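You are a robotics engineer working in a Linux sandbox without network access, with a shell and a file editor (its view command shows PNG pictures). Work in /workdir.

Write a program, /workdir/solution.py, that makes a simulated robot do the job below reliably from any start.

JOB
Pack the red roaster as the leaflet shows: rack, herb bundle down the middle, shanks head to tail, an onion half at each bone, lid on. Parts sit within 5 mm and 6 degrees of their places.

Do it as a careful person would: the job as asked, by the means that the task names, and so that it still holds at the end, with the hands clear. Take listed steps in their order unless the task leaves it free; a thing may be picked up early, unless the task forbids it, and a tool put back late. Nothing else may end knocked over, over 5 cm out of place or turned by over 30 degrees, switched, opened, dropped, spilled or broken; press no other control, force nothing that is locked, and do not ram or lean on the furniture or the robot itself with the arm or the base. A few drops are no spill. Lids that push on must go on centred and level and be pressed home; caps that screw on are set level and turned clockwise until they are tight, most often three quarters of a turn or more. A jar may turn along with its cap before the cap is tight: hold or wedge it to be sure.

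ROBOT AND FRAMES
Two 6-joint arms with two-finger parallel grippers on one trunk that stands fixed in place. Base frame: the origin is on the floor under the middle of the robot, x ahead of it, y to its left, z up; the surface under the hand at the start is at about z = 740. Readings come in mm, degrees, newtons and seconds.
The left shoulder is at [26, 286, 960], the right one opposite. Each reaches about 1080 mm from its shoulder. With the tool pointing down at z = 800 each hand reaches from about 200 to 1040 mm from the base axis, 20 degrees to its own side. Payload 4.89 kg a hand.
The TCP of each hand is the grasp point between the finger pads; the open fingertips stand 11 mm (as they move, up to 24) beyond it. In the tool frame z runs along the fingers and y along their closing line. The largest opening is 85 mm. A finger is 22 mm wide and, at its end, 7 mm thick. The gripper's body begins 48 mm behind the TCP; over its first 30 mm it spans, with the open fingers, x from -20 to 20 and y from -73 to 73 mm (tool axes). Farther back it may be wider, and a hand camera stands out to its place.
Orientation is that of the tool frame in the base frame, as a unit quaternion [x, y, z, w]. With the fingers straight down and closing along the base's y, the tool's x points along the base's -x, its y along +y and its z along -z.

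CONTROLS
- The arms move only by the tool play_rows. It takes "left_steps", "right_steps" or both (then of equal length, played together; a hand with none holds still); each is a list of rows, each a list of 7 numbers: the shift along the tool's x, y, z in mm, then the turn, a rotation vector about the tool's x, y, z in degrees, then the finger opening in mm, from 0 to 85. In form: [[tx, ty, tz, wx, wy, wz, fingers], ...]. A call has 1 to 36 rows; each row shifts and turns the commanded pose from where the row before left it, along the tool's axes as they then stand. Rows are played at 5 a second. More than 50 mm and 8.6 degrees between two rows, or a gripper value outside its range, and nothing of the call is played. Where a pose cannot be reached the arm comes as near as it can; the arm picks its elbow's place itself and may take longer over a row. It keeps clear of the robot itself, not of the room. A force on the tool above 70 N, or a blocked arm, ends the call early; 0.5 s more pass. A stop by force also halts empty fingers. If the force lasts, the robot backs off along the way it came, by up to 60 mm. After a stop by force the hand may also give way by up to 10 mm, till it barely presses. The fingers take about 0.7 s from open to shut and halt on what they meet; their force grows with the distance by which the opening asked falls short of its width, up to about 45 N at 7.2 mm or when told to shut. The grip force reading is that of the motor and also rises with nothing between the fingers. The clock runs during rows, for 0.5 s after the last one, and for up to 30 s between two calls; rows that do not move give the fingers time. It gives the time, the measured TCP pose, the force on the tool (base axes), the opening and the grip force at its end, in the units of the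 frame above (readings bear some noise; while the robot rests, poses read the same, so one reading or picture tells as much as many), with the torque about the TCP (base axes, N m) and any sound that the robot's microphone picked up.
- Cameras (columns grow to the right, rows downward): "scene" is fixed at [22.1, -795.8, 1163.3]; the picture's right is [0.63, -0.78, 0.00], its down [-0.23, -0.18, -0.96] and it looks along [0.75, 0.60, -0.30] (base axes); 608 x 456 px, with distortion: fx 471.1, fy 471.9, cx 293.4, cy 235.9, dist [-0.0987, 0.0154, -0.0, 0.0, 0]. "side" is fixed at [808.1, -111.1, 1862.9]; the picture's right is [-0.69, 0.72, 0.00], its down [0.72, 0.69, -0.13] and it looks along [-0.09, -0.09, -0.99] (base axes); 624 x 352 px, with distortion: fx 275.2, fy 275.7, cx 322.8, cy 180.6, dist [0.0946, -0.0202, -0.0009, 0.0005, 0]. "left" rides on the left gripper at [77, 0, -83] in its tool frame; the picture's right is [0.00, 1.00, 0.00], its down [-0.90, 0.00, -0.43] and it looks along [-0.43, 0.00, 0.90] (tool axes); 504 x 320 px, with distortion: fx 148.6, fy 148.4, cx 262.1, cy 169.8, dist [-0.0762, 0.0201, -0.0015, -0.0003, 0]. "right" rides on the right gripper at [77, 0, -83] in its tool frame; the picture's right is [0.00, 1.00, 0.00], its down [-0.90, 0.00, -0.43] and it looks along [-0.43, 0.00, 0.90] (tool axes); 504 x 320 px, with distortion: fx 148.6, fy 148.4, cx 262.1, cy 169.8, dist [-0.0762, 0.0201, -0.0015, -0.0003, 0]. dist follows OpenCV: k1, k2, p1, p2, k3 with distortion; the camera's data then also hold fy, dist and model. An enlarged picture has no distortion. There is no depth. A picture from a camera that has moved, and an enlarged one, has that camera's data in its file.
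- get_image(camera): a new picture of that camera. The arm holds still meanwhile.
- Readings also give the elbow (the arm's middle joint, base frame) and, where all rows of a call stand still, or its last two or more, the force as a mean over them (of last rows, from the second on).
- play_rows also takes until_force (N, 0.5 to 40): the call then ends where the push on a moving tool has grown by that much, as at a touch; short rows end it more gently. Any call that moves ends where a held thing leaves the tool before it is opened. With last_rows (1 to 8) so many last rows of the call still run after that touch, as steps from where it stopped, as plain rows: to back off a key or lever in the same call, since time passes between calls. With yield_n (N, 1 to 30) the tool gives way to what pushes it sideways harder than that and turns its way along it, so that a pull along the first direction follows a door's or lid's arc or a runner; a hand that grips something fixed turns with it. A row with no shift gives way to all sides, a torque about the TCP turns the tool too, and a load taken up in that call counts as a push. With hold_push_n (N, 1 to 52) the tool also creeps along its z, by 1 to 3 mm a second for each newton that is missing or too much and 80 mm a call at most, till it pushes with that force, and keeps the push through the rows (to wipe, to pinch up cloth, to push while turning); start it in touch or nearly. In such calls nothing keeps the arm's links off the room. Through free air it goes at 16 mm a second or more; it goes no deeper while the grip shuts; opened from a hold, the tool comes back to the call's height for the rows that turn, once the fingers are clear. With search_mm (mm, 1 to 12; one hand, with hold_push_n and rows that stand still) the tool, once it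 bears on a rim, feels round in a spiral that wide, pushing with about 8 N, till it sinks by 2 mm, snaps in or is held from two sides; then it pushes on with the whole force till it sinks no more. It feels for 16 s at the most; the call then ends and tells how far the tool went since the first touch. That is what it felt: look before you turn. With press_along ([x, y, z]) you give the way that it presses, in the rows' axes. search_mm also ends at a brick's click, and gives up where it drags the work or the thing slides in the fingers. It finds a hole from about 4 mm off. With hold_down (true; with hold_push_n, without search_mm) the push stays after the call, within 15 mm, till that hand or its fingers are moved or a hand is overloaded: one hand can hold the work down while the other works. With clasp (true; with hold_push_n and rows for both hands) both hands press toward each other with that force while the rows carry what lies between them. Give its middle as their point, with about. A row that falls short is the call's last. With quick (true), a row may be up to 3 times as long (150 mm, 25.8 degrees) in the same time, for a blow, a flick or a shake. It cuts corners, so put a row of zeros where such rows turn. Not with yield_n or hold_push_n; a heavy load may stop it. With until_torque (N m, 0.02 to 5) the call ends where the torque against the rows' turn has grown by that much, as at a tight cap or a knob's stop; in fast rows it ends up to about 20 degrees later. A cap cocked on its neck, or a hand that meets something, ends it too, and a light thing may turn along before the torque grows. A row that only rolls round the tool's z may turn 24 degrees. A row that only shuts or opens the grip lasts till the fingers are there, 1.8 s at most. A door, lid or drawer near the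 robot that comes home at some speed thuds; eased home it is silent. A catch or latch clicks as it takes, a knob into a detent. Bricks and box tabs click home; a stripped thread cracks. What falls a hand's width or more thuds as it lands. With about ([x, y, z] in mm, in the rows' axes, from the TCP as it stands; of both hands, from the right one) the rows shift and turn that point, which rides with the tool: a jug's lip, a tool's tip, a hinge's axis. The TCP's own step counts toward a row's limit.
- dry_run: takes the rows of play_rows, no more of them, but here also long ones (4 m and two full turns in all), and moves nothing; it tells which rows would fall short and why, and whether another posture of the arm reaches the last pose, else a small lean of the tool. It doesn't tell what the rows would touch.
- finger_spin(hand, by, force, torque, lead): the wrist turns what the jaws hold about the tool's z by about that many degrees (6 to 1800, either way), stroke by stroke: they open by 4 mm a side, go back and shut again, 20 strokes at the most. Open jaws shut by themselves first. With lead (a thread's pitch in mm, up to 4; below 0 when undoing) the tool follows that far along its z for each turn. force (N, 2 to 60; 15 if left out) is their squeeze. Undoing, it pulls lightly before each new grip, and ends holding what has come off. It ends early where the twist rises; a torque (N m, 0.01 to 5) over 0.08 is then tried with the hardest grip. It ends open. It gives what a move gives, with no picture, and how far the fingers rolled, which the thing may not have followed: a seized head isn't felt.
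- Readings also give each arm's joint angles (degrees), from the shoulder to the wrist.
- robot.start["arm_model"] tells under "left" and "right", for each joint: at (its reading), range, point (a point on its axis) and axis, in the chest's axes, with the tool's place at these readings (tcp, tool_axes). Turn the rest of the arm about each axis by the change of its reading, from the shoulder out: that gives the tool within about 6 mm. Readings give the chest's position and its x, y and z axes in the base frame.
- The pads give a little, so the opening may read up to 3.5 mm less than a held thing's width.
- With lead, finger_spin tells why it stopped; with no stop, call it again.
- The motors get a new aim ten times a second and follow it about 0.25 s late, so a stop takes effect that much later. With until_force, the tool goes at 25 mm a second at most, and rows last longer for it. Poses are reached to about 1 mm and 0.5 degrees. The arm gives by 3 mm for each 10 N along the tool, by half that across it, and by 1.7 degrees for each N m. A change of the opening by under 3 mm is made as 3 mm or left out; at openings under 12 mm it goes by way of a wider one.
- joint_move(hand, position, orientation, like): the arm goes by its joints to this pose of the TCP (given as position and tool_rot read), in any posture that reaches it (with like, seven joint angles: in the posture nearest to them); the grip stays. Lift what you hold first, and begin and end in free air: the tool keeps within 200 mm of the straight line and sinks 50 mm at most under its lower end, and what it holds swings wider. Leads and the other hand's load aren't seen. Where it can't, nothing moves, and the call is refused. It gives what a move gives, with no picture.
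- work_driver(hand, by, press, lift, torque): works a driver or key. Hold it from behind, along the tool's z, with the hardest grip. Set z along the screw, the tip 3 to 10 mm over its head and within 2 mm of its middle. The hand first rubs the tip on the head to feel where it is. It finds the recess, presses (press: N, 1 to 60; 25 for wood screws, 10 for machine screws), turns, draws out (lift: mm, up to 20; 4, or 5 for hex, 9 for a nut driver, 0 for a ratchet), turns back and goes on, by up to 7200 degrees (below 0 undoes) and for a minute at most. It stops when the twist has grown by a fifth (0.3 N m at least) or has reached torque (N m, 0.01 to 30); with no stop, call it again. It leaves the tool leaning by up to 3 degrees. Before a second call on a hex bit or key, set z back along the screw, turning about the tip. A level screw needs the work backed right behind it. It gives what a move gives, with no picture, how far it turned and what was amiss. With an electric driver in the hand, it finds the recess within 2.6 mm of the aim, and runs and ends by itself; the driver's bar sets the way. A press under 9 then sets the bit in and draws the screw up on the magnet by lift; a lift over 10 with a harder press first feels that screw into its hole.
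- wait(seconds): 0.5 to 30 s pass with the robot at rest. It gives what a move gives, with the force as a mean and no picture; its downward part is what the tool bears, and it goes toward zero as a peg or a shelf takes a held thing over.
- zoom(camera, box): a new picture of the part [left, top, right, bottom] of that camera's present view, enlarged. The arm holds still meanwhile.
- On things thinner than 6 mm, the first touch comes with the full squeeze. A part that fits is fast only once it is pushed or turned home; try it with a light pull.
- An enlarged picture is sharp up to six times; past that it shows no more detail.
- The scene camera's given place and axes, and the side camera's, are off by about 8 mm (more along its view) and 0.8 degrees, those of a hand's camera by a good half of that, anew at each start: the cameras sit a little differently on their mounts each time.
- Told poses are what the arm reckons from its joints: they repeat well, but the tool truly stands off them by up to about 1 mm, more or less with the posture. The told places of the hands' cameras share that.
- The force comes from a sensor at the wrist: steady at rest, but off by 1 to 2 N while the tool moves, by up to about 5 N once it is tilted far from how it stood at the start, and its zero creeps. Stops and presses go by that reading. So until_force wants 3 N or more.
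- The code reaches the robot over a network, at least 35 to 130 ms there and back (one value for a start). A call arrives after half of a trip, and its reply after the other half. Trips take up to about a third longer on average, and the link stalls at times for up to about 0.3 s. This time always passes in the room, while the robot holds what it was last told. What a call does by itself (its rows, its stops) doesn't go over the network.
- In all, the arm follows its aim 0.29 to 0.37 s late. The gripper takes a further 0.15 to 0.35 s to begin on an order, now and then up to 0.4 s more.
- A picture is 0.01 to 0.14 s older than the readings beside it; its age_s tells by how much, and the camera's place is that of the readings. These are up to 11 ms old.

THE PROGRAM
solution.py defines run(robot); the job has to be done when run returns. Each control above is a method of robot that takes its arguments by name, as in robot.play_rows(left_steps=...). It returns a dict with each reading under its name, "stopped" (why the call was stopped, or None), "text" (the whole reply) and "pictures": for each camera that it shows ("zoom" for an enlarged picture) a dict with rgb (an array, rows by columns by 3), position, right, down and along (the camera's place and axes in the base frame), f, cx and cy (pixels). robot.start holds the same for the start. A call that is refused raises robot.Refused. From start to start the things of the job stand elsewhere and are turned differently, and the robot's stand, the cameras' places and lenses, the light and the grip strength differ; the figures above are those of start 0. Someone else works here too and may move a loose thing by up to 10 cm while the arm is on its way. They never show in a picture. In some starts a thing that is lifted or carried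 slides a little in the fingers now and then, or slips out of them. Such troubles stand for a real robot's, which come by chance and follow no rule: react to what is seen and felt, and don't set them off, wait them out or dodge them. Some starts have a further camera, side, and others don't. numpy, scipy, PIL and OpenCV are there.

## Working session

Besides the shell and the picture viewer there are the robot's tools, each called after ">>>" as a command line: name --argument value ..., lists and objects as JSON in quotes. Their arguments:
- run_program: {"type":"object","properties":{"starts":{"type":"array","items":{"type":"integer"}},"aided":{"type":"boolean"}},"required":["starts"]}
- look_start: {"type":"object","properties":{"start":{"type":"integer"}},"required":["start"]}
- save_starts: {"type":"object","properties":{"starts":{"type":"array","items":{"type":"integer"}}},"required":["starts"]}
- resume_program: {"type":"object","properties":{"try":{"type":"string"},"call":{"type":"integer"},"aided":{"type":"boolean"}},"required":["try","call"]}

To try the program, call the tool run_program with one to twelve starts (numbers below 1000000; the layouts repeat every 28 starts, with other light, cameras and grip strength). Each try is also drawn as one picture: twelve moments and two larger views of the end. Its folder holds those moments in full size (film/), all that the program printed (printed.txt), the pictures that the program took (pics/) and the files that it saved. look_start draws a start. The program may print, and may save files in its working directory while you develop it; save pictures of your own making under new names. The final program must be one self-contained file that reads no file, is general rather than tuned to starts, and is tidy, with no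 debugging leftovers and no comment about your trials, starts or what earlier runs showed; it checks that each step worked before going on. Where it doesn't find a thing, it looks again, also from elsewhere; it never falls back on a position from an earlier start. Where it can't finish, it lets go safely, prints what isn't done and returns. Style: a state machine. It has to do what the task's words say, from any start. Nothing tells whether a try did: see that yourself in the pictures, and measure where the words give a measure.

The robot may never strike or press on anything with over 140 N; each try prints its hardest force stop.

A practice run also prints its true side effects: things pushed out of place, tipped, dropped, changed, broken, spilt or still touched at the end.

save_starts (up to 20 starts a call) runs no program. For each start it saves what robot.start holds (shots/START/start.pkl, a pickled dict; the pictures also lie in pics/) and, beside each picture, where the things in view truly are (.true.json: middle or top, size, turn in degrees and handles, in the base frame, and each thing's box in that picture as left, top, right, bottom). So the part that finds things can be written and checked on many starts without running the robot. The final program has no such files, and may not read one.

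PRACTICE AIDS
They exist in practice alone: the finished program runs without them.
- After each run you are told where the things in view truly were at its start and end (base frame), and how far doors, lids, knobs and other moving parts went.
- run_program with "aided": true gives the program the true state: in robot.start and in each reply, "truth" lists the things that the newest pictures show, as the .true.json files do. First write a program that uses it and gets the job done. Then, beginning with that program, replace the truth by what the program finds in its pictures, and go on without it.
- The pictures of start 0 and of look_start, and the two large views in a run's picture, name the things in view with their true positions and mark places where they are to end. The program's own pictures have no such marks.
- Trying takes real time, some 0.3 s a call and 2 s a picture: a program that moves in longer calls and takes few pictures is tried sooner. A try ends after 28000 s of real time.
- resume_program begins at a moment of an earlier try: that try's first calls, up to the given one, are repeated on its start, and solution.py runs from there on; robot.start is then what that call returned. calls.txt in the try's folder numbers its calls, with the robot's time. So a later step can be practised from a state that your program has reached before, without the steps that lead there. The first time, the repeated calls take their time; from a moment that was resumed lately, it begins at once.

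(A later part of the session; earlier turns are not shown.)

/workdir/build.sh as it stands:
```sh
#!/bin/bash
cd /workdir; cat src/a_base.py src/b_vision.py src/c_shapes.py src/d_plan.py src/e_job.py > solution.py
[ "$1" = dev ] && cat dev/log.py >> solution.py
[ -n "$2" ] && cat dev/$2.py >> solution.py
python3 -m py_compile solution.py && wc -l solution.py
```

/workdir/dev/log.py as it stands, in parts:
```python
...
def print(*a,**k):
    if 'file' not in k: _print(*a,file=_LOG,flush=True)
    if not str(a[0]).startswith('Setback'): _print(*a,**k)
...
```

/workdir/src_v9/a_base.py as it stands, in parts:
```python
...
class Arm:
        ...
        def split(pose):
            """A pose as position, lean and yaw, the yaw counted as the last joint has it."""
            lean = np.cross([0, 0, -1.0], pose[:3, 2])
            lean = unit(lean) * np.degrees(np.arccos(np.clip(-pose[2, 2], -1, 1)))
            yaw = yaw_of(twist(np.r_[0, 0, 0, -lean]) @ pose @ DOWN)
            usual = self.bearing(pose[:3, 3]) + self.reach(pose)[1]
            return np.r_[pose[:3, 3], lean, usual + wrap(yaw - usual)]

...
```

```bash
cd /workdir && grep -E "scan|SEARCH|TAKE_STOCK|Setback|END" runs/060_start394/log.txt | cut -c1-220; echo; grep -E "scan|SEARCH|TAKE_STOCK|Setback|END|not where" runs/060_start397/log.txt | cut -c1-220; python3 dev/judge.py runs/060_*
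```

```text
TAKE_STOCK t=40 call 24 pic 11  left
   scan [688. 100.] 240 right 19s ['shank ERR(0.0,1.1,0.4 y0.4 t0)', 'shank ERR(0.8,1.7,1.0 y-0.1 t81)', 'onion half ERR(1.2,1.8,-1.1 y0.0 t0)', 'onion half ERR(0.4,1.1,-0.3 y0.0 t0)']
   scan [688. 100.] 130 right 12s []
   scan [ 668. -390.] 240 right 12s ['roaster ERR(1.2,-0.4,-0.0 y0.1 t0)', 'lid ERR(1.4,-0.4,-2.0 y-0.2 t0)']
SEARCH t=116 call 63 pic 25 rack right
   scan [ 719. -277.] 110 right 5s []
   scan [ 719. -277.] 110 right 6s []
   scan [ 718. -177.] 110 right 6s []
   scan [ 584. -278.] 110 right 6s []
   scan [ 719. -377.] 110 right 6s []
   scan [ 854. -277.] 110 right 6s []
   scan [760. 104.] 160 right 6s []
   scan [540. 104.] 160 right 6s []
   scan [870. 104.] 240 left 12s ['herb bundle ERR(-1.3,-1.2,-1.9 y-0.1 t0)']
Setback: the lid met something over its place
TAKE_STOCK t=616 call 306 pic 95 lid right
Setback: stopped in row 8 (right hand): the held thing left the tool; the commanded pose is now the measured one
TAKE_STOCK t=644 call 321 pic 100 lid right
   scan [ 718. -278.] 240 right 11s ['lid ERR(0.4,1.2,0.5 y-0.8 t0)']
END t=735 real 1277 setbacks 2 transfers 14 pics 112

TAKE_STOCK t=40 call 24 pic 11  left
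   scan [746. 257.] 240 left 11s ['shank ERR(0.7,0.2,0.1 y0.6 t0)', 'shank ERR(2.2,0.8,-0.9 y0.2 t0)', 'onion half ERR(0.6,-0.4,0.1 y0.0 t0)', 'onion half ERR(0.9,-0.2,0.4 y0.0 t17)']
   scan [746. 257.] 130 left 12s []
   scan [ 726. -233.] 240 right 16s ['roaster ERR(-0.9,-1.4,-0.0 y-0.6 t0)', 'lid ERR(-1.0,-1.5,-1.2 y-0.1 t0)']
SEARCH t=113 call 63 pic 25 rack right
   scan [ 787. -135.] 110 right 5s []
   scan [ 787. -135.] 110 right 6s []
   scan [788. -35.] 110 right 6s []
   scan [ 652. -134.] 110 right 6s []
   scan [ 787. -235.] 110 right 6s []
   scan [ 922. -137.] 110 right 5s []
   scan [814. 312.] 160 left 12s ['herb bundle ERR(2.0,0.8,-0.8 y-0.2 t0)']
Setback: the fingers did not get to the herb bundle
TAKE_STOCK t=184 call 109 pic 44 herb bundle left
Setback: the fingers have not closed on the onion half as they should
TAKE_STOCK t=582 call 284 pic 89 onion half left
The onion half is not where it was.
TAKE_STOCK t=601 call 294 pic 93 onion half left
   scan [854. 319.] 240 left 9s ['onion half ERR(2.0,-0.3,-0.9 y0.0 t0)']
END t=772 real 1297 setbacks 2 transfers 15 pics 113
060_start394  bundle 1.0/1 shank 1.0/1 shank 1.4/1 onion 1.0/0 onion 2.0/0 rack 0.0/0 lid 1.0/0
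060_start397  bundle 0.0/0 shank 1.4/1 shank 0.0/1 onion 1.0/0 onion 0.0/0 rack 0.0/0 lid 0.0/0
060_start406  bundle 2.2/0 shank 1.4/1 shank 1.4/0 onion 2.0/0 onion 2.2/0 rack 1.0/0 lid 2.2/0
('herb bundle', 0) mean [-0.3 -1.  -0.3] sd [0.5 0.8 0.5] max 2.2
('seared lamb shank', 28) mean [-0.7 -1.   0.3] sd [0.5 0.  0.9] max 1.4
('seared lamb shank', -28) mean [-0.7 -0.7  0.7] sd [0.5 0.5 0.5] max 1.4
('red onion half', -70) mean [-0.3 -0.7  0. ] sd [0.5 1.2 0. ] max 2.2
('red onion half', 70) mean [ 0.  -1.3  0. ] sd [0.  0.9 0. ] max 2.0
('roasting rack', 0) mean [ 0.  -0.3  0. ] sd [0.  0.5 0. ] max 1.0
('red roaster lid', 0) mean [ 0.7 -0.7  0. ] sd [0.5 0.9 0. ] max 2.2
```

```bash
cd /workdir && grep -n -B22 -A22 "met something" runs/058_start381/log.txt | cut -c1-230
```

```text
350-   roaster (821.1,-163.9,740.0 y2.1 p0.0 r0.0)  ERR(0.1,-0.9,-0.0 y0.1 t0) filled ['rack', 'herb bundle', 'left shank', 'right shank', 'far onion half', 'near onion half']
351-   in: rack (-0.3,0.5,13.2 y0.3 p-0.0 r-0.0) TRUE (0.0,1.0,13.2 y1.0 p-0.0 r0.0) t0
352-   in: shank (-27.7,40.6,39.2 y0.8 p-0.0 r-0.0) TRUE (-27.6,41.0,39.0 y1.0 p-0.0 r0.0) t0
353-   in: onion half (68.9,36.8,27.2 y63.6 p-0.0 r-0.0) TRUE (69.4,37.6,27.0 y157.0 p-0.0 r0.0) t0
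354-   in: herb bundle (-0.4,-0.6,22.2 y-0.2 p-0.0 r-0.0) TRUE (-0.0,-1.0,22.0 y0.0 p-0.0 r0.0) t0
355-   in: shank (29.0,-42.9,39.2 y-179.3 p0.0 r0.0) TRUE (29.5,-43.1,39.0 y-179.0 p-0.0 r0.0) t0
356-   in: onion half (-69.2,-38.1,27.2 y-0.3 p-0.0 r-0.0) TRUE (-68.4,-38.6,27.0 y-80.0 p-0.0 r0.0) t0
357-CHOOSE t=668 call 312 pic 92 onion half right
358-MEASURE t=668 call 312 pic 92 lid right
359-   refit lid True level (780.7,-395.8,740.0 y-0.8 p0.0 r-0.0)  ERR(-0.3,-0.8,-0.0 y0.2 t0) share 1.00 free (780.9,-395.8,739.9 y-0.8 p0.3 r0.0) flat 1.00
360-MAKE_PLAN t=673 call 316 pic 94 lid right
361-   plan hold (-0.0,0.0,57.0 y0.0 p-0.0 r0.0) w37.5 goal (821.1,-163.9,820.0 y2.1 p0.0 r0.0) margins 8 8 room 12.0/12.0
362-GRASP t=673 call 316 pic 94 lid right
363-    #318 r 14 rows ask 53.5 -> [781.6, -396.6, 855.8] F [-0.2, -0.9, 0.3] w 53.2 f 0.1 
364-   fit1 lid pic 94 share 0.99 delta [ 0.   0.3  0.   0.1  0.2 -0. ]  ERR(-0.3,-0.6,0.0 y0.2 t0) guess  ERR(-0.3,-0.8,-0.0 y0.2 t0)
365-    #320 r 24 rows ask 53.5 -> [781.5, -396.6, 796.3] F [-0.5, -0.6, 0.2] w 53.2 f 0.0 
366-    #321 r 3 rows ask 0.0 -> [781.8, -397.1, 796.6] F [-1.0, 1.2, 2.7] w 37.6 f 23.7 
367-CARRY t=688 call 321 pic 95 lid right
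368-SET_DOWN t=692 call 323 pic 95 lid right
369-    #325 r 10 rows ask 0.0 -> [822.0, -164.0, 894.2] F [-0.6, -1.0, -1.6] w 37.6 f 23.2 stopped in row 10 (right hand): the force on the tool changed by as much as was asked; the
370-    #327 r 36 rows ask 0.0 -> [822.3, -164.3, 894.2] F [-0.2, -0.2, -1.1] w 37.6 f 24.3 stopped in row 16 (right hand): the force on the tool changed by as much as was asked; the
371-   rests 17.6 over; off [ -0.   -0.4 -17.6   0.   -0.   -0.3]  ERR(-2.8,-0.3,9.6 y-4.6 t0)
372:Setback: the lid met something over its place
373-RECOVER t=702 call 327 pic 95 lid right
374-PUT_BACK t=702 call 327 pic 95 lid right
375-    #330 r 10 rows ask 0.0 -> [781.2, -395.3, 806.2] F [-1.7, -0.3, 4.1] w 37.6 f 23.5 
376-    #331 r 28 rows ask 0.0 -> [782.0, -395.5, 806.2] F [0.3, -1.2, -1.3] w 37.6 f 24.1 stopped in row 6 (right hand): the force on the tool changed by as much as was asked; the 
377-   rests 9.6 over; off [-0.2  0.3 -9.6  0.2  0.1 -0.2]  ERR(-3.3,0.3,9.6 y-4.6 t0)
378-    #332 r 3 rows ask 54.6 -> [781.1, -395.0, 805.3] F [-0.3, -0.7, 0.1] w 54.8 f 0.0 
379-TAKE_STOCK t=718 call 334 pic 95 lid right
380-   stock rack (820.8,-163.4,753.2 y2.4 p0.0 r-0.0)
381-   stock shank (792.0,-124.4,779.2 y2.9 p0.0 r-0.0)
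382-   stock onion half (888.6,-124.6,767.2 y65.7 p-0.0 r-0.0)
383-   stock herb bundle (820.8,-164.5,762.2 y1.9 p0.0 r0.0)
384-   stock roaster (821.1,-163.9,740.0 y2.1 p0.0 r0.0)
385-   stock lid (780.7,-395.7,749.6 y-0.6 p0.1 r-0.2)
386-   stock shank (851.7,-205.8,779.2 y-177.2 p0.0 r-0.0)
387-   stock onion half (753.3,-204.6,767.2 y1.8 p0.0 r-0.0)
388-INSPECT t=718 call 334 pic 95 lid right
389-   refit shank True level (791.6,-124.2,779.2 y2.7 p0.0 r-0.0)  ERR(-0.4,-1.2,0.2 y-0.3 t0) share 0.90 free (791.7,-124.0,777.3 y3.0 p0.2 r-2.0) flat 0.91
390-   refit onion half True level (888.5,-124.5,767.2 y-2.0 p-0.0 r-0.0)  ERR(-0.5,-1.5,0.2 y0.0 t0) share 0.78 free (888.7,-124.4,766.2 y0.0 p-0.6 r-0.1) flat 0.80
391-   refit herb bundle True level (820.7,-164.4,762.2 y1.9 p0.0 r-0.0)  ERR(-0.3,-0.4,0.2 y-0.1 t0) share 0.99 free (821.1,-164.5,760.0 y1.9 p0.7 r-0.0) flat 0.99
392-   refit shank True level (852.2,-205.8,779.2 y-177.2 p0.0 r-0.0)  ERR(0.2,-0.8,0.2 y-0.2 t0) share 0.82 free (851.9,-205.6,778.1 y-176.8 p2.0 r7.1) flat 0.83
393-   refit onion half True level (753.3,-204.7,767.2 y4.3 p0.0 r-0.0)  ERR(-0.7,-0.7,0.2 y0.0 t0) share 0.90 free (753.3,-204.6,767.1 y2.0 p0.4 r-0.2) flat 0.91
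394-   roaster (821.1,-163.9,740.0 y2.3 p0.0 r0.0)  ERR(0.1,-0.9,-0.0 y0.3 t0) filled ['rack', 'herb bundle', 'left shank', 'right shank', 'far onion half', 'near onion half']
```

```bash
cd /workdir && ./build.sh && cp -r src src_v10 && awk 'length>100' solution.py | wc -l && grep -c -E "pickle|_LOG|truth" solution.py
```

```text
2043 solution.py
0
0
```

>>> run_program --starts '[422,423,424,425,426,427,428,429,430,431,432,433]' --aided false

```text
start 422: the program ran to its end; ended at 792 s after 378 calls; force stops 0; side effects: none; picture: runs/061_start422/film.png
truly, at the start (base frame, mm): red roaster middle [718.0, -278.0, 784.0], turned -90.0 degrees; roasting rack middle [669.0, -90.0, 771.0], turned -89.0 degrees; seared lamb shank middle [685.0, 231.0, 762.0], turned 155.0 degrees; red onion half middle [775.0, 140.0, 766.0], turned -88.0 degrees; seared lamb shank middle [656.0, 57.0, 778.0], turned 2.0 degrees; red onion half middle [759.0, 44.0, 766.0], turned -91.0 degrees; herb bundle middle [914.0, 136.0, 761.0], turned -112.0 degrees; red roaster lid middle [754.0, -501.0, 770.0], turned -91.0 degrees; white prep board middle [746.0, 100.0, 746.0], turned -88.0 degrees
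truly, at the end (base frame, mm): red roaster middle [718.0, -278.0, 784.0], turned -90.0 degrees; roasting rack middle [717.0, -278.0, 775.0], turned -90.0 degrees; seared lamb shank middle [689.0, -237.0, 779.0], turned 1.0 degrees; red onion half middle [647.0, -315.0, 767.0], turned -13.0 degrees; seared lamb shank middle [745.0, -320.0, 779.0], turned -178.0 degrees; red onion half middle [787.0, -240.0, 767.0], turned -58.0 degrees; herb bundle middle [717.0, -276.0, 762.0], turned -90.0 degrees; red roaster lid middle [718.0, -278.0, 850.0], turned -90.0 degrees
Setback: stopped in row 7 (right hand): the held thing left the tool; the commanded pose is now the measured one
Setback: stopped in row 4 (right hand): the held thing left the tool; the commanded pose is now the measured one
Setback: stopped in row 6 (right hand): the held thing left the tool; the commanded pose is now the measured one
Setback: stopped in row 11 (right hand): the held thing left the tool; the commanded pose is now the measured one
The roaster is packed.

start 423: the program ran to its end; ended at 641 s after 306 calls; force stops 0; side effects: none; picture: runs/061_start423/film.png
truly, at the start (base frame, mm): red roaster middle [841.0, -236.0, 784.0], turned -88.0 degrees; roasting rack middle [855.0, -44.0, 771.0], turned -90.0 degrees; seared lamb shank middle [752.0, 197.0, 778.0], turned 165.0 degrees; red onion half middle [865.0, 192.0, 766.0], turned -90.0 degrees; seared lamb shank middle [743.0, 114.0, 778.0], turned 0.0 degrees; red onion half middle [859.0, 97.0, 766.0], turned 151.0 degrees; herb bundle middle [971.0, 204.0, 761.0], turned -59.0 degrees; red roaster lid middle [802.0, -441.0, 770.0], turned -89.0 degrees; white prep board middle [835.0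, 153.0, 746.0], turned -90.0 degrees
truly, at the end (base frame, mm): red roaster middle [841.0, -236.0, 784.0], turned -88.0 degrees; roasting rack middle [841.0, -236.0, 775.0], turned -89.0 degrees; seared lamb shank middle [870.0, -278.0, 779.0], turned -178.0 degrees; red onion half middle [773.0, -277.0, 767.0], turned 103.0 degrees; seared lamb shank middle [812.0, -197.0, 779.0], turned 2.0 degrees; red onion half middle [910.0, -197.0, 767.0], turned 174.0 degrees; herb bundle middle [842.0, -236.0, 762.0], turned -89.0 degrees; red roaster lid middle [842.0, -238.0, 850.0], turned -88.0 degrees
Setback: stopped in row 5 (left hand): the held thing left the tool; the commanded pose is now the measured one
Setback: the onion half has left the hand
Setback: stopped in row 8 (right hand): the held thing left the tool; the commanded pose is now the measured one
The roaster is packed.

start 424: the program ran to its end; ended at 569 s after 261 calls; force stops 0; side effects: none; picture: runs/061_start424/film.png
truly, at the start (base frame, mm): red roaster middle [883.0, -261.0, 784.0], turned -90.0 degrees; roasting rack middle [833.0, -64.0, 771.0], turned -94.0 degrees; seared lamb shank middle [791.0, 152.0, 778.0], turned 0.0 degrees; red onion half middle [913.0, 151.0, 766.0], turned -90.0 degrees; seared lamb shank middle [790.0, 74.0, 778.0], turned 0.0 degrees; red onion half middle [912.0, 73.0, 766.0], turned -90.0 degrees; herb bundle middle [1049.0, 71.0, 761.0], turned -72.0 degrees; red roaster lid middle [886.0, -477.0, 770.0], turned -85.0 degrees; white prep board middle [882.0, 113.0, 746.0], turned -90.0 degrees
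truly, at the end (base frame, mm): red roaster middle [883.0, -261.0, 784.0], turned -90.0 degrees; roasting rack middle [882.0, -261.0, 775.0], turned -90.0 degrees; seared lamb shank middle [910.0, -304.0, 779.0], turned -179.0 degrees; red onion half middle [813.0, -301.0, 767.0], turned -74.0 degrees; seared lamb shank middle [853.0, -220.0, 779.0], turned 1.0 degrees; red onion half middle [952.0, -224.0, 767.0], turned -71.0 degrees; herb bundle middle [882.0, -262.0, 762.0], turned -90.0 degrees; red roaster lid middle [882.0, -262.0, 850.0], turned -90.0 degrees
The roaster is packed.

start 425: the program ran to its end; ended at 728 s after 352 calls; force stops 0; side effects: none; picture: runs/061_start425/film.png
truly, at the start (base frame, mm): red roaster middle [788.0, -135.0, 784.0], turned -90.0 degrees; roasting rack middle [724.0, 67.0, 771.0], turned 98.0 degrees; seared lamb shank middle [678.0, 317.0, 778.0], turned -177.0 degrees; red onion half middle [876.0, 319.0, 766.0], turned 40.0 degrees; seared lamb shank middle [675.0, 212.0, 778.0], turned -16.0 degrees; red onion half middle [889.0, 159.0, 760.0], turned 169.0 degrees; herb bundle middle [983.0, 187.0, 749.0], turned -69.0 degrees; red roaster lid middle [779.0, -339.0, 770.0], turned -88.0 degrees; white prep board middle [785.0, 255.0, 746.0], turned -89.0 degrees
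truly, at the end (base frame, mm): red roaster middle [788.0, -135.0, 784.0], turned -90.0 degrees; roasting rack middle [790.0, -134.0, 775.0], turned 90.0 degrees; seared lamb shank middle [817.0, -178.0, 779.0], turned -179.0 degrees; red onion half middle [859.0, -98.0, 767.0], turned 35.0 degrees; seared lamb shank middle [761.0, -93.0, 779.0], turned 2.0 degrees; red onion half middle [718.0, -173.0, 767.0], turned -120.0 degrees; herb bundle middle [790.0, -134.0, 762.0], turned -91.0 degrees; red roaster lid middle [789.0, -135.0, 850.0], turned -90.0 degrees
Setback: the fingers did not get to the herb bundle
Setback: the fingers did not get to the herb bundle
Setback: stopped in row 9 (left hand): the held thing left the tool; the commanded pose is now the measured one
The roaster is packed.

start 426: the program ran to its end; ended at 559 s after 264 calls; force stops 0; side effects: none; picture: runs/061_start426/film.png
truly, at the start (base frame, mm): red roaster middle [790.0, -216.0, 784.0], turned -93.0 degrees; roasting rack middle [785.0, -25.0, 771.0], turned -90.0 degrees; seared lamb shank middle [661.0, 211.0, 778.0], turned -171.0 degrees; red onion half middle [818.0, 186.0, 766.0], turned -91.0 degrees; seared lamb shank middle [605.0, 28.0, 765.0], turned -103.0 degrees; red onion half middle [816.0, 109.0, 766.0], turned -91.0 degrees; herb bundle middle [939.0, 145.0, 761.0], turned -5.0 degrees; red roaster lid middle [710.0, -438.0, 770.0], turned 83.0 degrees; white prep board middle [787.0, 148.0, 746.0], turned -91.0 degrees
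truly, at the end (base frame, mm): red roaster middle [790.0, -216.0, 784.0], turned -93.0 degrees; roasting rack middle [791.0, -216.0, 775.0], turned -94.0 degrees; seared lamb shank middle [764.0, -172.0, 779.0], turned -4.0 degrees; red onion half middle [718.0, -249.0, 767.0], turned -81.0 degrees; seared lamb shank middle [816.0, -258.0, 779.0], turned 176.0 degrees; red onion half middle [862.0, -181.0, 767.0], turned -69.0 degrees; herb bundle middle [791.0, -216.0, 762.0], turned 86.0 degrees; red roaster lid middle [790.0, -215.0, 850.0], turned 86.0 degrees
The roaster is packed.

start 427: the program ran to its end; ended at 643 s after 306 calls; force stops 0; side effects: none; picture: runs/061_start427/film.png
truly, at the start (base frame, mm): red roaster middle [857.0, -174.0, 784.0], turned -84.0 degrees; roasting rack middle [885.0, 25.0, 771.0], turned -90.0 degrees; seared lamb shank middle [813.0, 244.0, 778.0], turned -2.0 degrees; red onion half middle [925.0, 252.0, 766.0], turned 101.0 degrees; seared lamb shank middle [811.0, 166.0, 778.0], turned -2.0 degrees; red onion half middle [913.0, 154.0, 766.0], turned -15.0 degrees; herb bundle middle [1010.0, 241.0, 761.0], turned 153.0 degrees; red roaster lid middle [885.0, -387.0, 770.0], turned -90.0 degrees; white prep board middle [904.0, 202.0, 746.0], turned -92.0 degrees
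truly, at the end (base frame, mm): red roaster middle [857.0, -174.0, 784.0], turned -84.0 degrees; roasting rack middle [857.0, -174.0, 775.0], turned -84.0 degrees; seared lamb shank middle [824.0, -134.0, 779.0], turned 7.0 degrees; red onion half middle [790.0, -218.0, 767.0], turned 115.0 degrees; seared lamb shank middle [889.0, -212.0, 779.0], turned -173.0 degrees; red onion half middle [922.0, -128.0, 767.0], turned 2.0 degrees; herb bundle middle [857.0, -173.0, 762.0], turned 96.0 degrees; red roaster lid middle [858.0, -173.0, 850.0], turned -84.0 degrees
Setback: the rack has moved
The rack is not where it was.
The roaster is packed.

start 428: the program ran to its end; ended at 616 s after 297 calls; force stops 0; side effects: none; picture: runs/061_start428/film.png
truly, at the start (base frame, mm): red roaster middle [753.0, -275.0, 784.0], turned -92.0 degrees; roasting rack middle [805.0, -66.0, 771.0], turned -92.0 degrees; seared lamb shank middle [653.0, 221.0, 762.0], turned -7.0 degrees; red onion half middle [802.0, 170.0, 766.0], turned -165.0 degrees; seared lamb shank middle [693.0, 64.0, 778.0], turned 0.0 degrees; red onion half middle [815.0, 64.0, 766.0], turned -90.0 degrees; herb bundle middle [941.0, 150.0, 761.0], turned -135.0 degrees; red roaster lid middle [761.0, -483.0, 770.0], turned -90.0 degrees; white prep board middle [785.0, 103.0, 746.0], turned -90.0 degrees
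truly, at the end (base frame, mm): red roaster middle [753.0, -275.0, 784.0], turned -92.0 degrees; roasting rack middle [754.0, -274.0, 775.0], turned -92.0 degrees; seared lamb shank middle [779.0, -318.0, 779.0], turned 177.0 degrees; red onion half middle [681.0, -309.0, 767.0], turned -132.0 degrees; seared lamb shank middle [726.0, -232.0, 779.0], turned -1.0 degrees; red onion half middle [824.0, -239.0, 767.0], turned -64.0 degrees; herb bundle middle [753.0, -274.0, 762.0], turned -92.0 degrees; red roaster lid middle [753.0, -275.0, 850.0], turned -91.0 degrees
Setback: the fingers have not closed on the onion half as they should
The onion half is not where it was.
The roaster is packed.

start 429: the program ran to its end; ended at 455 s after 219 calls; force stops 0; side effects: none; picture: runs/061_start429/film.png
truly, at the start (base frame, mm): red roaster middle [754.0, -318.0, 784.0], turned -90.0 degrees; roasting rack middle [783.0, -128.0, 771.0], turned -91.0 degrees; seared lamb shank middle [696.0, 95.0, 778.0], turned 0.0 degrees; red onion half middle [800.0, 92.0, 766.0], turned 2.0 degrees; seared lamb shank middle [696.0, 17.0, 778.0], turned 0.0 degrees; red onion half middle [818.0, 17.0, 766.0], turned -90.0 degrees; herb bundle middle [942.0, 58.0, 761.0], turned -55.0 degrees; red roaster lid middle [824.0, -527.0, 770.0], turned -87.0 degrees; white prep board middle [788.0, 56.0, 746.0], turned -90.0 degrees
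truly, at the end (base frame, mm): red roaster middle [754.0, -318.0, 784.0], turned -90.0 degrees; roasting rack middle [755.0, -319.0, 775.0], turned 90.0 degrees; seared lamb shank middle [781.0, -360.0, 779.0], turned 179.0 degrees; red onion half middle [684.0, -355.0, 767.0], turned 80.0 degrees; seared lamb shank middle [726.0, -276.0, 779.0], turned 0.0 degrees; red onion half middle [825.0, -280.0, 767.0], turned -58.0 degrees; herb bundle middle [755.0, -318.0, 762.0], turned -91.0 degrees; red roaster lid middle [754.0, -318.0, 850.0], turned -90.0 degrees
The roaster is packed.

start 430: the program ran to its end; ended at 678 s after 329 calls; force stops 0; side effects: none; picture: runs/061_start430/film.png
truly, at the start (base frame, mm): red roaster middle [779.0, -176.0, 784.0], turned -90.0 degrees; roasting rack middle [805.0, 15.0, 771.0], turned -93.0 degrees; seared lamb shank middle [717.0, 237.0, 778.0], turned 166.0 degrees; red onion half middle [845.0, 254.0, 766.0], turned -70.0 degrees; seared lamb shank middle [762.0, 152.0, 778.0], turned -1.0 degrees; red onion half middle [908.0, 157.0, 766.0], turned 146.0 degrees; herb bundle middle [924.0, 267.0, 761.0], turned 38.0 degrees; red roaster lid middle [800.0, -388.0, 770.0], turned -85.0 degrees; white prep board middle [840.0, 196.0, 746.0], turned -89.0 degrees
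truly, at the end (base frame, mm): red roaster middle [779.0, -176.0, 784.0], turned -90.0 degrees; roasting rack middle [779.0, -175.0, 775.0], turned -90.0 degrees; seared lamb shank middle [807.0, -216.0, 779.0], turned 180.0 degrees; red onion half middle [709.0, -213.0, 767.0], turned -61.0 degrees; seared lamb shank middle [750.0, -134.0, 779.0], turned 1.0 degrees; red onion half middle [847.0, -137.0, 767.0], turned 154.0 degrees; herb bundle middle [778.0, -175.0, 762.0], turned 90.0 degrees; red roaster lid middle [779.0, -175.0, 850.0], turned -90.0 degrees
Setback: the fingers have not closed on the rack as they should
The rack is not where it was.
Setback: stopped in row 4 (right hand): the held thing left the tool; the commanded pose is now the measured one
The roaster is packed.

start 431: the program ran to its end; ended at 640 s after 304 calls; force stops 0; side effects: none; picture: runs/061_start431/film.png
truly, at the start (base frame, mm): red roaster middle [838.0, -180.0, 784.0], turned -91.0 degrees; roasting rack middle [816.0, 18.0, 771.0], turned -87.0 degrees; seared lamb shank middle [691.0, 276.0, 778.0], turned 122.0 degrees; red onion half middle [901.0, 242.0, 766.0], turned 102.0 degrees; seared lamb shank middle [729.0, 155.0, 778.0], turned 1.0 degrees; red onion half middle [851.0, 158.0, 766.0], turned -89.0 degrees; herb bundle middle [982.0, 132.0, 761.0], turned 96.0 degrees; red roaster lid middle [824.0, -392.0, 770.0], turned -89.0 degrees; white prep board middle [820.0, 197.0, 746.0], turned -89.0 degrees
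truly, at the end (base frame, mm): red roaster middle [838.0, -180.0, 784.0], turned -91.0 degrees; roasting rack middle [839.0, -180.0, 775.0], turned -92.0 degrees; seared lamb shank middle [865.0, -223.0, 779.0], turned 179.0 degrees; red onion half middle [768.0, -216.0, 767.0], turned 100.0 degrees; seared lamb shank middle [809.0, -139.0, 779.0], turned -1.0 degrees; red onion half middle [909.0, -145.0, 767.0], turned -83.0 degrees; herb bundle middle [839.0, -181.0, 762.0], turned 89.0 degrees; red roaster lid middle [839.0, -180.0, 850.0], turned -91.0 degrees
Setback: stopped in row 9 (left hand): the held thing left the tool; the commanded pose is now the measured one
The roaster is packed.

start 432: the program ran to its end; ended at 526 s after 267 calls; force stops 0; side effects: none; picture: runs/061_start432/film.png
truly, at the start (base frame, mm): red roaster middle [791.0, -268.0, 784.0], turned -92.0 degrees; roasting rack middle [817.0, -73.0, 771.0], turned -92.0 degrees; seared lamb shank middle [705.0, 143.0, 778.0], turned 1.0 degrees; red onion half middle [820.0, 132.0, 766.0], turned 91.0 degrees; seared lamb shank middle [625.0, -24.0, 766.0], turned -88.0 degrees; red onion half middle [765.0, 72.0, 766.0], turned -90.0 degrees; herb bundle middle [948.0, 59.0, 761.0], turned 58.0 degrees; red roaster lid middle [787.0, -480.0, 770.0], turned -90.0 degrees; white prep board middle [797.0, 106.0, 746.0], turned -89.0 degrees
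truly, at the end (base frame, mm): red roaster middle [791.0, -268.0, 784.0], turned -92.0 degrees; roasting rack middle [792.0, -269.0, 775.0], turned -92.0 degrees; seared lamb shank middle [817.0, -310.0, 779.0], turned 177.0 degrees; red onion half middle [720.0, -304.0, 767.0], turned -64.0 degrees; seared lamb shank middle [764.0, -226.0, 779.0], turned -1.0 degrees; red onion half middle [861.0, -233.0, 767.0], turned -66.0 degrees; herb bundle middle [790.0, -268.0, 762.0], turned 88.0 degrees; red roaster lid middle [791.0, -268.0, 850.0], turned -92.0 degrees
The roaster is packed.

start 433: the program ran to its end; ended at 549 s after 268 calls; force stops 0; side effects: none; picture: runs/061_start433/film.png
truly, at the start (base frame, mm): red roaster middle [791.0, -161.0, 784.0], turned -89.0 degrees; roasting rack middle [765.0, 21.0, 771.0], turned -90.0 degrees; seared lamb shank middle [687.0, 247.0, 778.0], turned -2.0 degrees; red onion half middle [806.0, 262.0, 766.0], turned -122.0 degrees; seared lamb shank middle [642.0, 177.0, 778.0], turned 179.0 degrees; red onion half middle [836.0, 155.0, 766.0], turned -100.0 degrees; herb bundle middle [926.0, 201.0, 761.0], turned -71.0 degrees; red roaster lid middle [784.0, -385.0, 770.0], turned -102.0 degrees; white prep board middle [777.0, 205.0, 746.0], turned -92.0 degrees
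truly, at the end (base frame, mm): red roaster middle [791.0, -161.0, 784.0], turned -89.0 degrees; roasting rack middle [791.0, -162.0, 775.0], turned -89.0 degrees; seared lamb shank middle [818.0, -202.0, 779.0], turned -179.0 degrees; red onion half middle [722.0, -201.0, 767.0], turned -114.0 degrees; seared lamb shank middle [761.0, -121.0, 779.0], turned 1.0 degrees; red onion half middle [859.0, -122.0, 767.0], turned -95.0 degrees; herb bundle middle [791.0, -162.0, 762.0], turned -90.0 degrees; red roaster lid middle [791.0, -162.0, 850.0], turned -89.0 degrees
The roaster is packed.
```

```bash
cd /workdir && cat > dev/final_judge.py <<'E'
# order: roaster, rack, shank, onion, shank, onion, herb, lid ; each x y z yaw (true end states)
import numpy as np,sys
DATA='''
384 897 -180 784 -85 897 -181 775 -85 928 -219 779 -176 964 -137 767 99 865 -141 779 6 829 -225 767 -72 897 -182 762 -85 897 -181 850 -85
385 761 -120 784 -91 761 -120 775 -91 787 -162 779 179 689 -156 767 25 734 -78 779 0 831 -82 767 -65 761 -120 762 -91 761 -120 850 89
386 852 -261 784 -88 853 -260 775 -88 882 -302 779 -178 921 -222 767 125 822 -221 779 3 783 -300 767 47 852 -261 762 91 851 -261 850 -89
387 778 -228 784 -90 778 -229 775 -90 806 -271 779 180 707 -267 767 11 749 -186 779 1 847 -191 767 -1 777 -230 762 90 777 -228 850 90
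388 756 -221 784 -93 756 -221 775 -93 781 -265 779 178 685 -257 767 106 730 -179 779 -3 828 -187 767 45 757 -221 762 87 757 -221 850 -93
389 857 -127 784 -91 857 -129 775 -91 885 -170 779 179 786 -165 767 100 830 -87 779 1 927 -91 767 -59 857 -128 762 -91 858 -128 850 -91
390 829 -225 784 -89 829 -226 775 -89 859 -267 779 180 898 -185 767 -98 799 -184 779 4 759 -264 767 -22 828 -225 762 -89 830 -226 850 -89
391 747 -276 784 -85 746 -277 775 -85 777 -315 779 -174 681 -320 767 -11 716 -236 779 5 813 -231 767 -39 747 -279 762 95 747 -277 850 -84
392 752 -324 784 -88 753 -324 775 92 782 -364 779 -176 821 -283 767 19 723 -283 779 4 683 -363 767 135 752 -324 762 -89 753 -324 850 -89
393 720 -330 784 -94 720 -330 775 -94 746 -374 779 178 648 -364 767 -61 694 -287 779 -2 792 -297 767 -143 720 -331 762 -94 720 -331 850 -94
395 841 -236 784 -88 841 -236 775 -89 870 -277 779 -179 773 -276 767 -74 813 -196 779 1 910 -197 767 173 842 -236 762 -89 841 -236 850 -88
422 718 -278 784 -90 717 -278 775 -90 689 -237 779 1 647 -315 767 -13 745 -320 779 -178 787 -240 767 -58 717 -276 762 -90 718 -278 850 -90
423 841 -236 784 -88 841 -236 775 -89 870 -278 779 -178 773 -277 767 103 812 -197 779 2 910 -197 767 174 842 -236 762 -89 842 -238 850 -88
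424 883 -261 784 -90 882 -261 775 -90 910 -304 779 -179 813 -301 767 -74 853 -220 779 1 952 -224 767 -71 882 -262 762 -90 882 -262 850 -90
425 788 -135 784 -90 790 -134 775 90 817 -178 779 -179 859 -98 767 35 761 -93 779 2 718 -173 767 -120 790 -134 762 -91 789 -135 850 -90
426 790 -216 784 -93 791 -216 775 -94 764 -172 779 -4 718 -249 767 -81 816 -258 779 176 862 -181 767 -69 791 -216 762 86 790 -215 850 86
427 857 -174 784 -84 857 -174 775 -84 824 -134 779 7 790 -218 767 115 889 -212 779 -173 922 -128 767 2 857 -173 762 96 858 -173 850 -84
428 753 -275 784 -92 754 -274 775 -92 779 -318 779 177 681 -309 767 -132 726 -232 779 -1 824 -239 767 -64 753 -274 762 -92 753 -275 850 -91
429 754 -318 784 -90 755 -319 775 90 781 -360 779 179 684 -355 767 80 726 -276 779 0 825 -280 767 -58 755 -318 762 -91 754 -318 850 -90
430 779 -176 784 -90 779 -175 775 -90 807 -216 779 180 709 -213 767 -61 750 -134 779 1 847 -137 767 154 778 -175 762 90 779 -175 850 -90
431 838 -180 784 -91 839 -180 775 -92 865 -223 779 179 768 -216 767 100 809 -139 779 -1 909 -145 767 -83 839 -181 762 89 839 -180 850 -91
432 791 -268 784 -92 792 -269 775 -92 817 -310 779 177 720 -304 767 -64 764 -226 779 -1 861 -233 767 -66 790 -268 762 88 791 -268 850 -92
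433 791 -161 784 -89 791 -162 775 -89 818 -202 779 -179 722 -201 767 -114 761 -121 779 1 859 -122 767 -95 791 -162 762 -90 791 -162 850 -89
'''
def judge(DATA):
  for l in DATA.strip().split('\n'):
    v=np.array(l.split(),float);s=int(v[0]);P=v[1:].reshape(8,4);R=P[0];a=np.radians(R[3]+90)
    M=np.array([[np.cos(a),np.sin(a)],[-np.sin(a),np.cos(a)]]);o=[];worst=[0,0]
    for k,n in enumerate('rack shank onion shank onion herb lid'.split(),1):
        p=M@(P[k,:2]-R[:2]);sg=np.sign(p[0])
        t,z,y={'rack':((0,0),775,(P[k,3]-R[3]+90)%180-90),'herb':((0,0),762,(P[k,3]-R[3]+90)%180-90),'lid':((0,0),850,(P[k,3]-R[3]+90)%180-90),
          'shank':((28*sg,-41*sg),779,(P[k,3]-R[3]-90-(180 if sg>0 else 0)+180)%360-180),'onion':((70*sg,38*sg),767,0)}[n]
        e=np.linalg.norm([*(p-t),P[k,2]-z]);o.append('%s %.1f/%d'%(n,e,abs(y)));worst=np.maximum(worst,[e,abs(y)])
    print(s,'worst %.1f mm %d deg |'%tuple(worst),' '.join(o))
if __name__=='__main__': judge(DATA)
E
python3 dev/final_judge.py; ls runs/061_start422/film
```

```text
384 worst 2.0 mm 1 deg | rack 1.0/0 shank 0.8/1 onion 1.1/0 shank 0.8/1 onion 1.9/0 herb 2.0/0 lid 1.0/0
385 worst 1.6 mm 1 deg | rack 0.0/0 shank 1.4/0 onion 1.6/0 shank 0.6/1 onion 1.4/0 herb 0.0/0 lid 0.0/0
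386 worst 1.5 mm 1 deg | rack 1.4/0 shank 1.2/0 onion 1.5/0 shank 0.6/1 onion 1.5/0 herb 0.0/1 lid 1.0/1
387 worst 2.2 mm 1 deg | rack 1.0/0 shank 2.0/0 onion 1.4/0 shank 1.4/1 onion 1.4/0 herb 2.2/0 lid 1.0/0
388 worst 1.9 mm 1 deg | rack 0.0/0 shank 1.8/1 onion 1.9/0 shank 0.4/0 onion 0.3/0 herb 1.0/0 lid 1.0/0
389 worst 2.0 mm 2 deg | rack 2.0/0 shank 1.7/0 onion 1.3/0 shank 1.5/2 onion 1.0/0 herb 1.0/0 lid 1.4/0
390 worst 2.0 mm 3 deg | rack 1.0/0 shank 2.0/1 onion 0.8/0 shank 1.4/3 onion 0.7/0 herb 1.0/0 lid 1.4/0
391 worst 3.0 mm 1 deg | rack 1.4/0 shank 1.6/1 onion 0.4/0 shank 1.7/0 onion 1.1/0 herb 3.0/0 lid 1.0/1
392 worst 1.5 mm 2 deg | rack 1.0/0 shank 0.6/2 onion 0.7/0 shank 1.1/2 onion 1.5/0 herb 0.0/1 lid 1.0/1
393 worst 1.5 mm 2 deg | rack 0.0/0 shank 1.5/2 onion 1.1/0 shank 0.9/2 onion 0.5/0 herb 1.0/0 lid 1.0/0
395 worst 1.5 mm 1 deg | rack 0.0/1 shank 1.1/1 onion 0.8/0 shank 1.4/1 onion 1.5/0 herb 1.0/1 lid 0.0/0
422 worst 2.2 mm 2 deg | rack 1.0/0 shank 1.0/1 onion 1.4/0 shank 1.4/2 onion 1.0/0 herb 2.2/0 lid 0.0/0
423 worst 2.2 mm 1 deg | rack 0.0/1 shank 2.0/0 onion 0.9/0 shank 1.1/0 onion 1.5/0 herb 1.0/1 lid 2.2/0
424 worst 2.2 mm 1 deg | rack 1.0/0 shank 2.2/1 onion 2.0/0 shank 2.0/1 onion 1.4/0 herb 1.4/0 lid 1.4/0
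425 worst 2.2 mm 2 deg | rack 2.2/0 shank 2.2/1 onion 1.4/0 shank 1.4/2 onion 0.0/0 herb 2.2/1 lid 1.0/0
426 worst 1.6 mm 1 deg | rack 1.0/1 shank 1.6/1 onion 1.3/0 shank 0.4/1 onion 0.7/0 herb 1.0/1 lid 1.0/1
427 worst 2.3 mm 1 deg | rack 0.0/0 shank 2.3/1 onion 1.8/0 shank 0.2/1 onion 1.1/0 herb 1.0/0 lid 1.4/0
428 worst 1.7 mm 1 deg | rack 1.4/0 shank 1.2/1 onion 1.7/0 shank 1.1/1 onion 0.5/0 herb 1.0/0 lid 0.0/1
429 worst 1.4 mm 1 deg | rack 1.4/0 shank 1.4/1 onion 1.0/0 shank 1.0/0 onion 1.0/0 herb 1.0/1 lid 0.0/0
430 worst 2.2 mm 1 deg | rack 1.0/0 shank 1.0/0 onion 1.0/0 shank 1.4/1 onion 2.2/0 herb 1.4/0 lid 1.0/0
431 worst 1.8 mm 1 deg | rack 1.0/1 shank 1.5/0 onion 1.0/0 shank 1.8/0 onion 1.8/0 herb 1.4/0 lid 1.0/0
432 worst 1.4 mm 1 deg | rack 1.4/0 shank 0.6/1 onion 0.5/0 shank 0.5/1 onion 1.4/0 herb 1.0/0 lid 0.0/0
433 worst 1.8 mm 1 deg | rack 1.0/0 shank 1.8/0 onion 0.8/0 shank 1.4/0 onion 1.3/0 herb 1.0/1 lid 1.0/0
00_0s.png
01_39s.png
02_66s.png
03_106s.png
04_133s.png
05_192s.png
06_243s.png
07_344s.png
08_432s.png
09_602s.png
10_709s.png
11_792s.png
```

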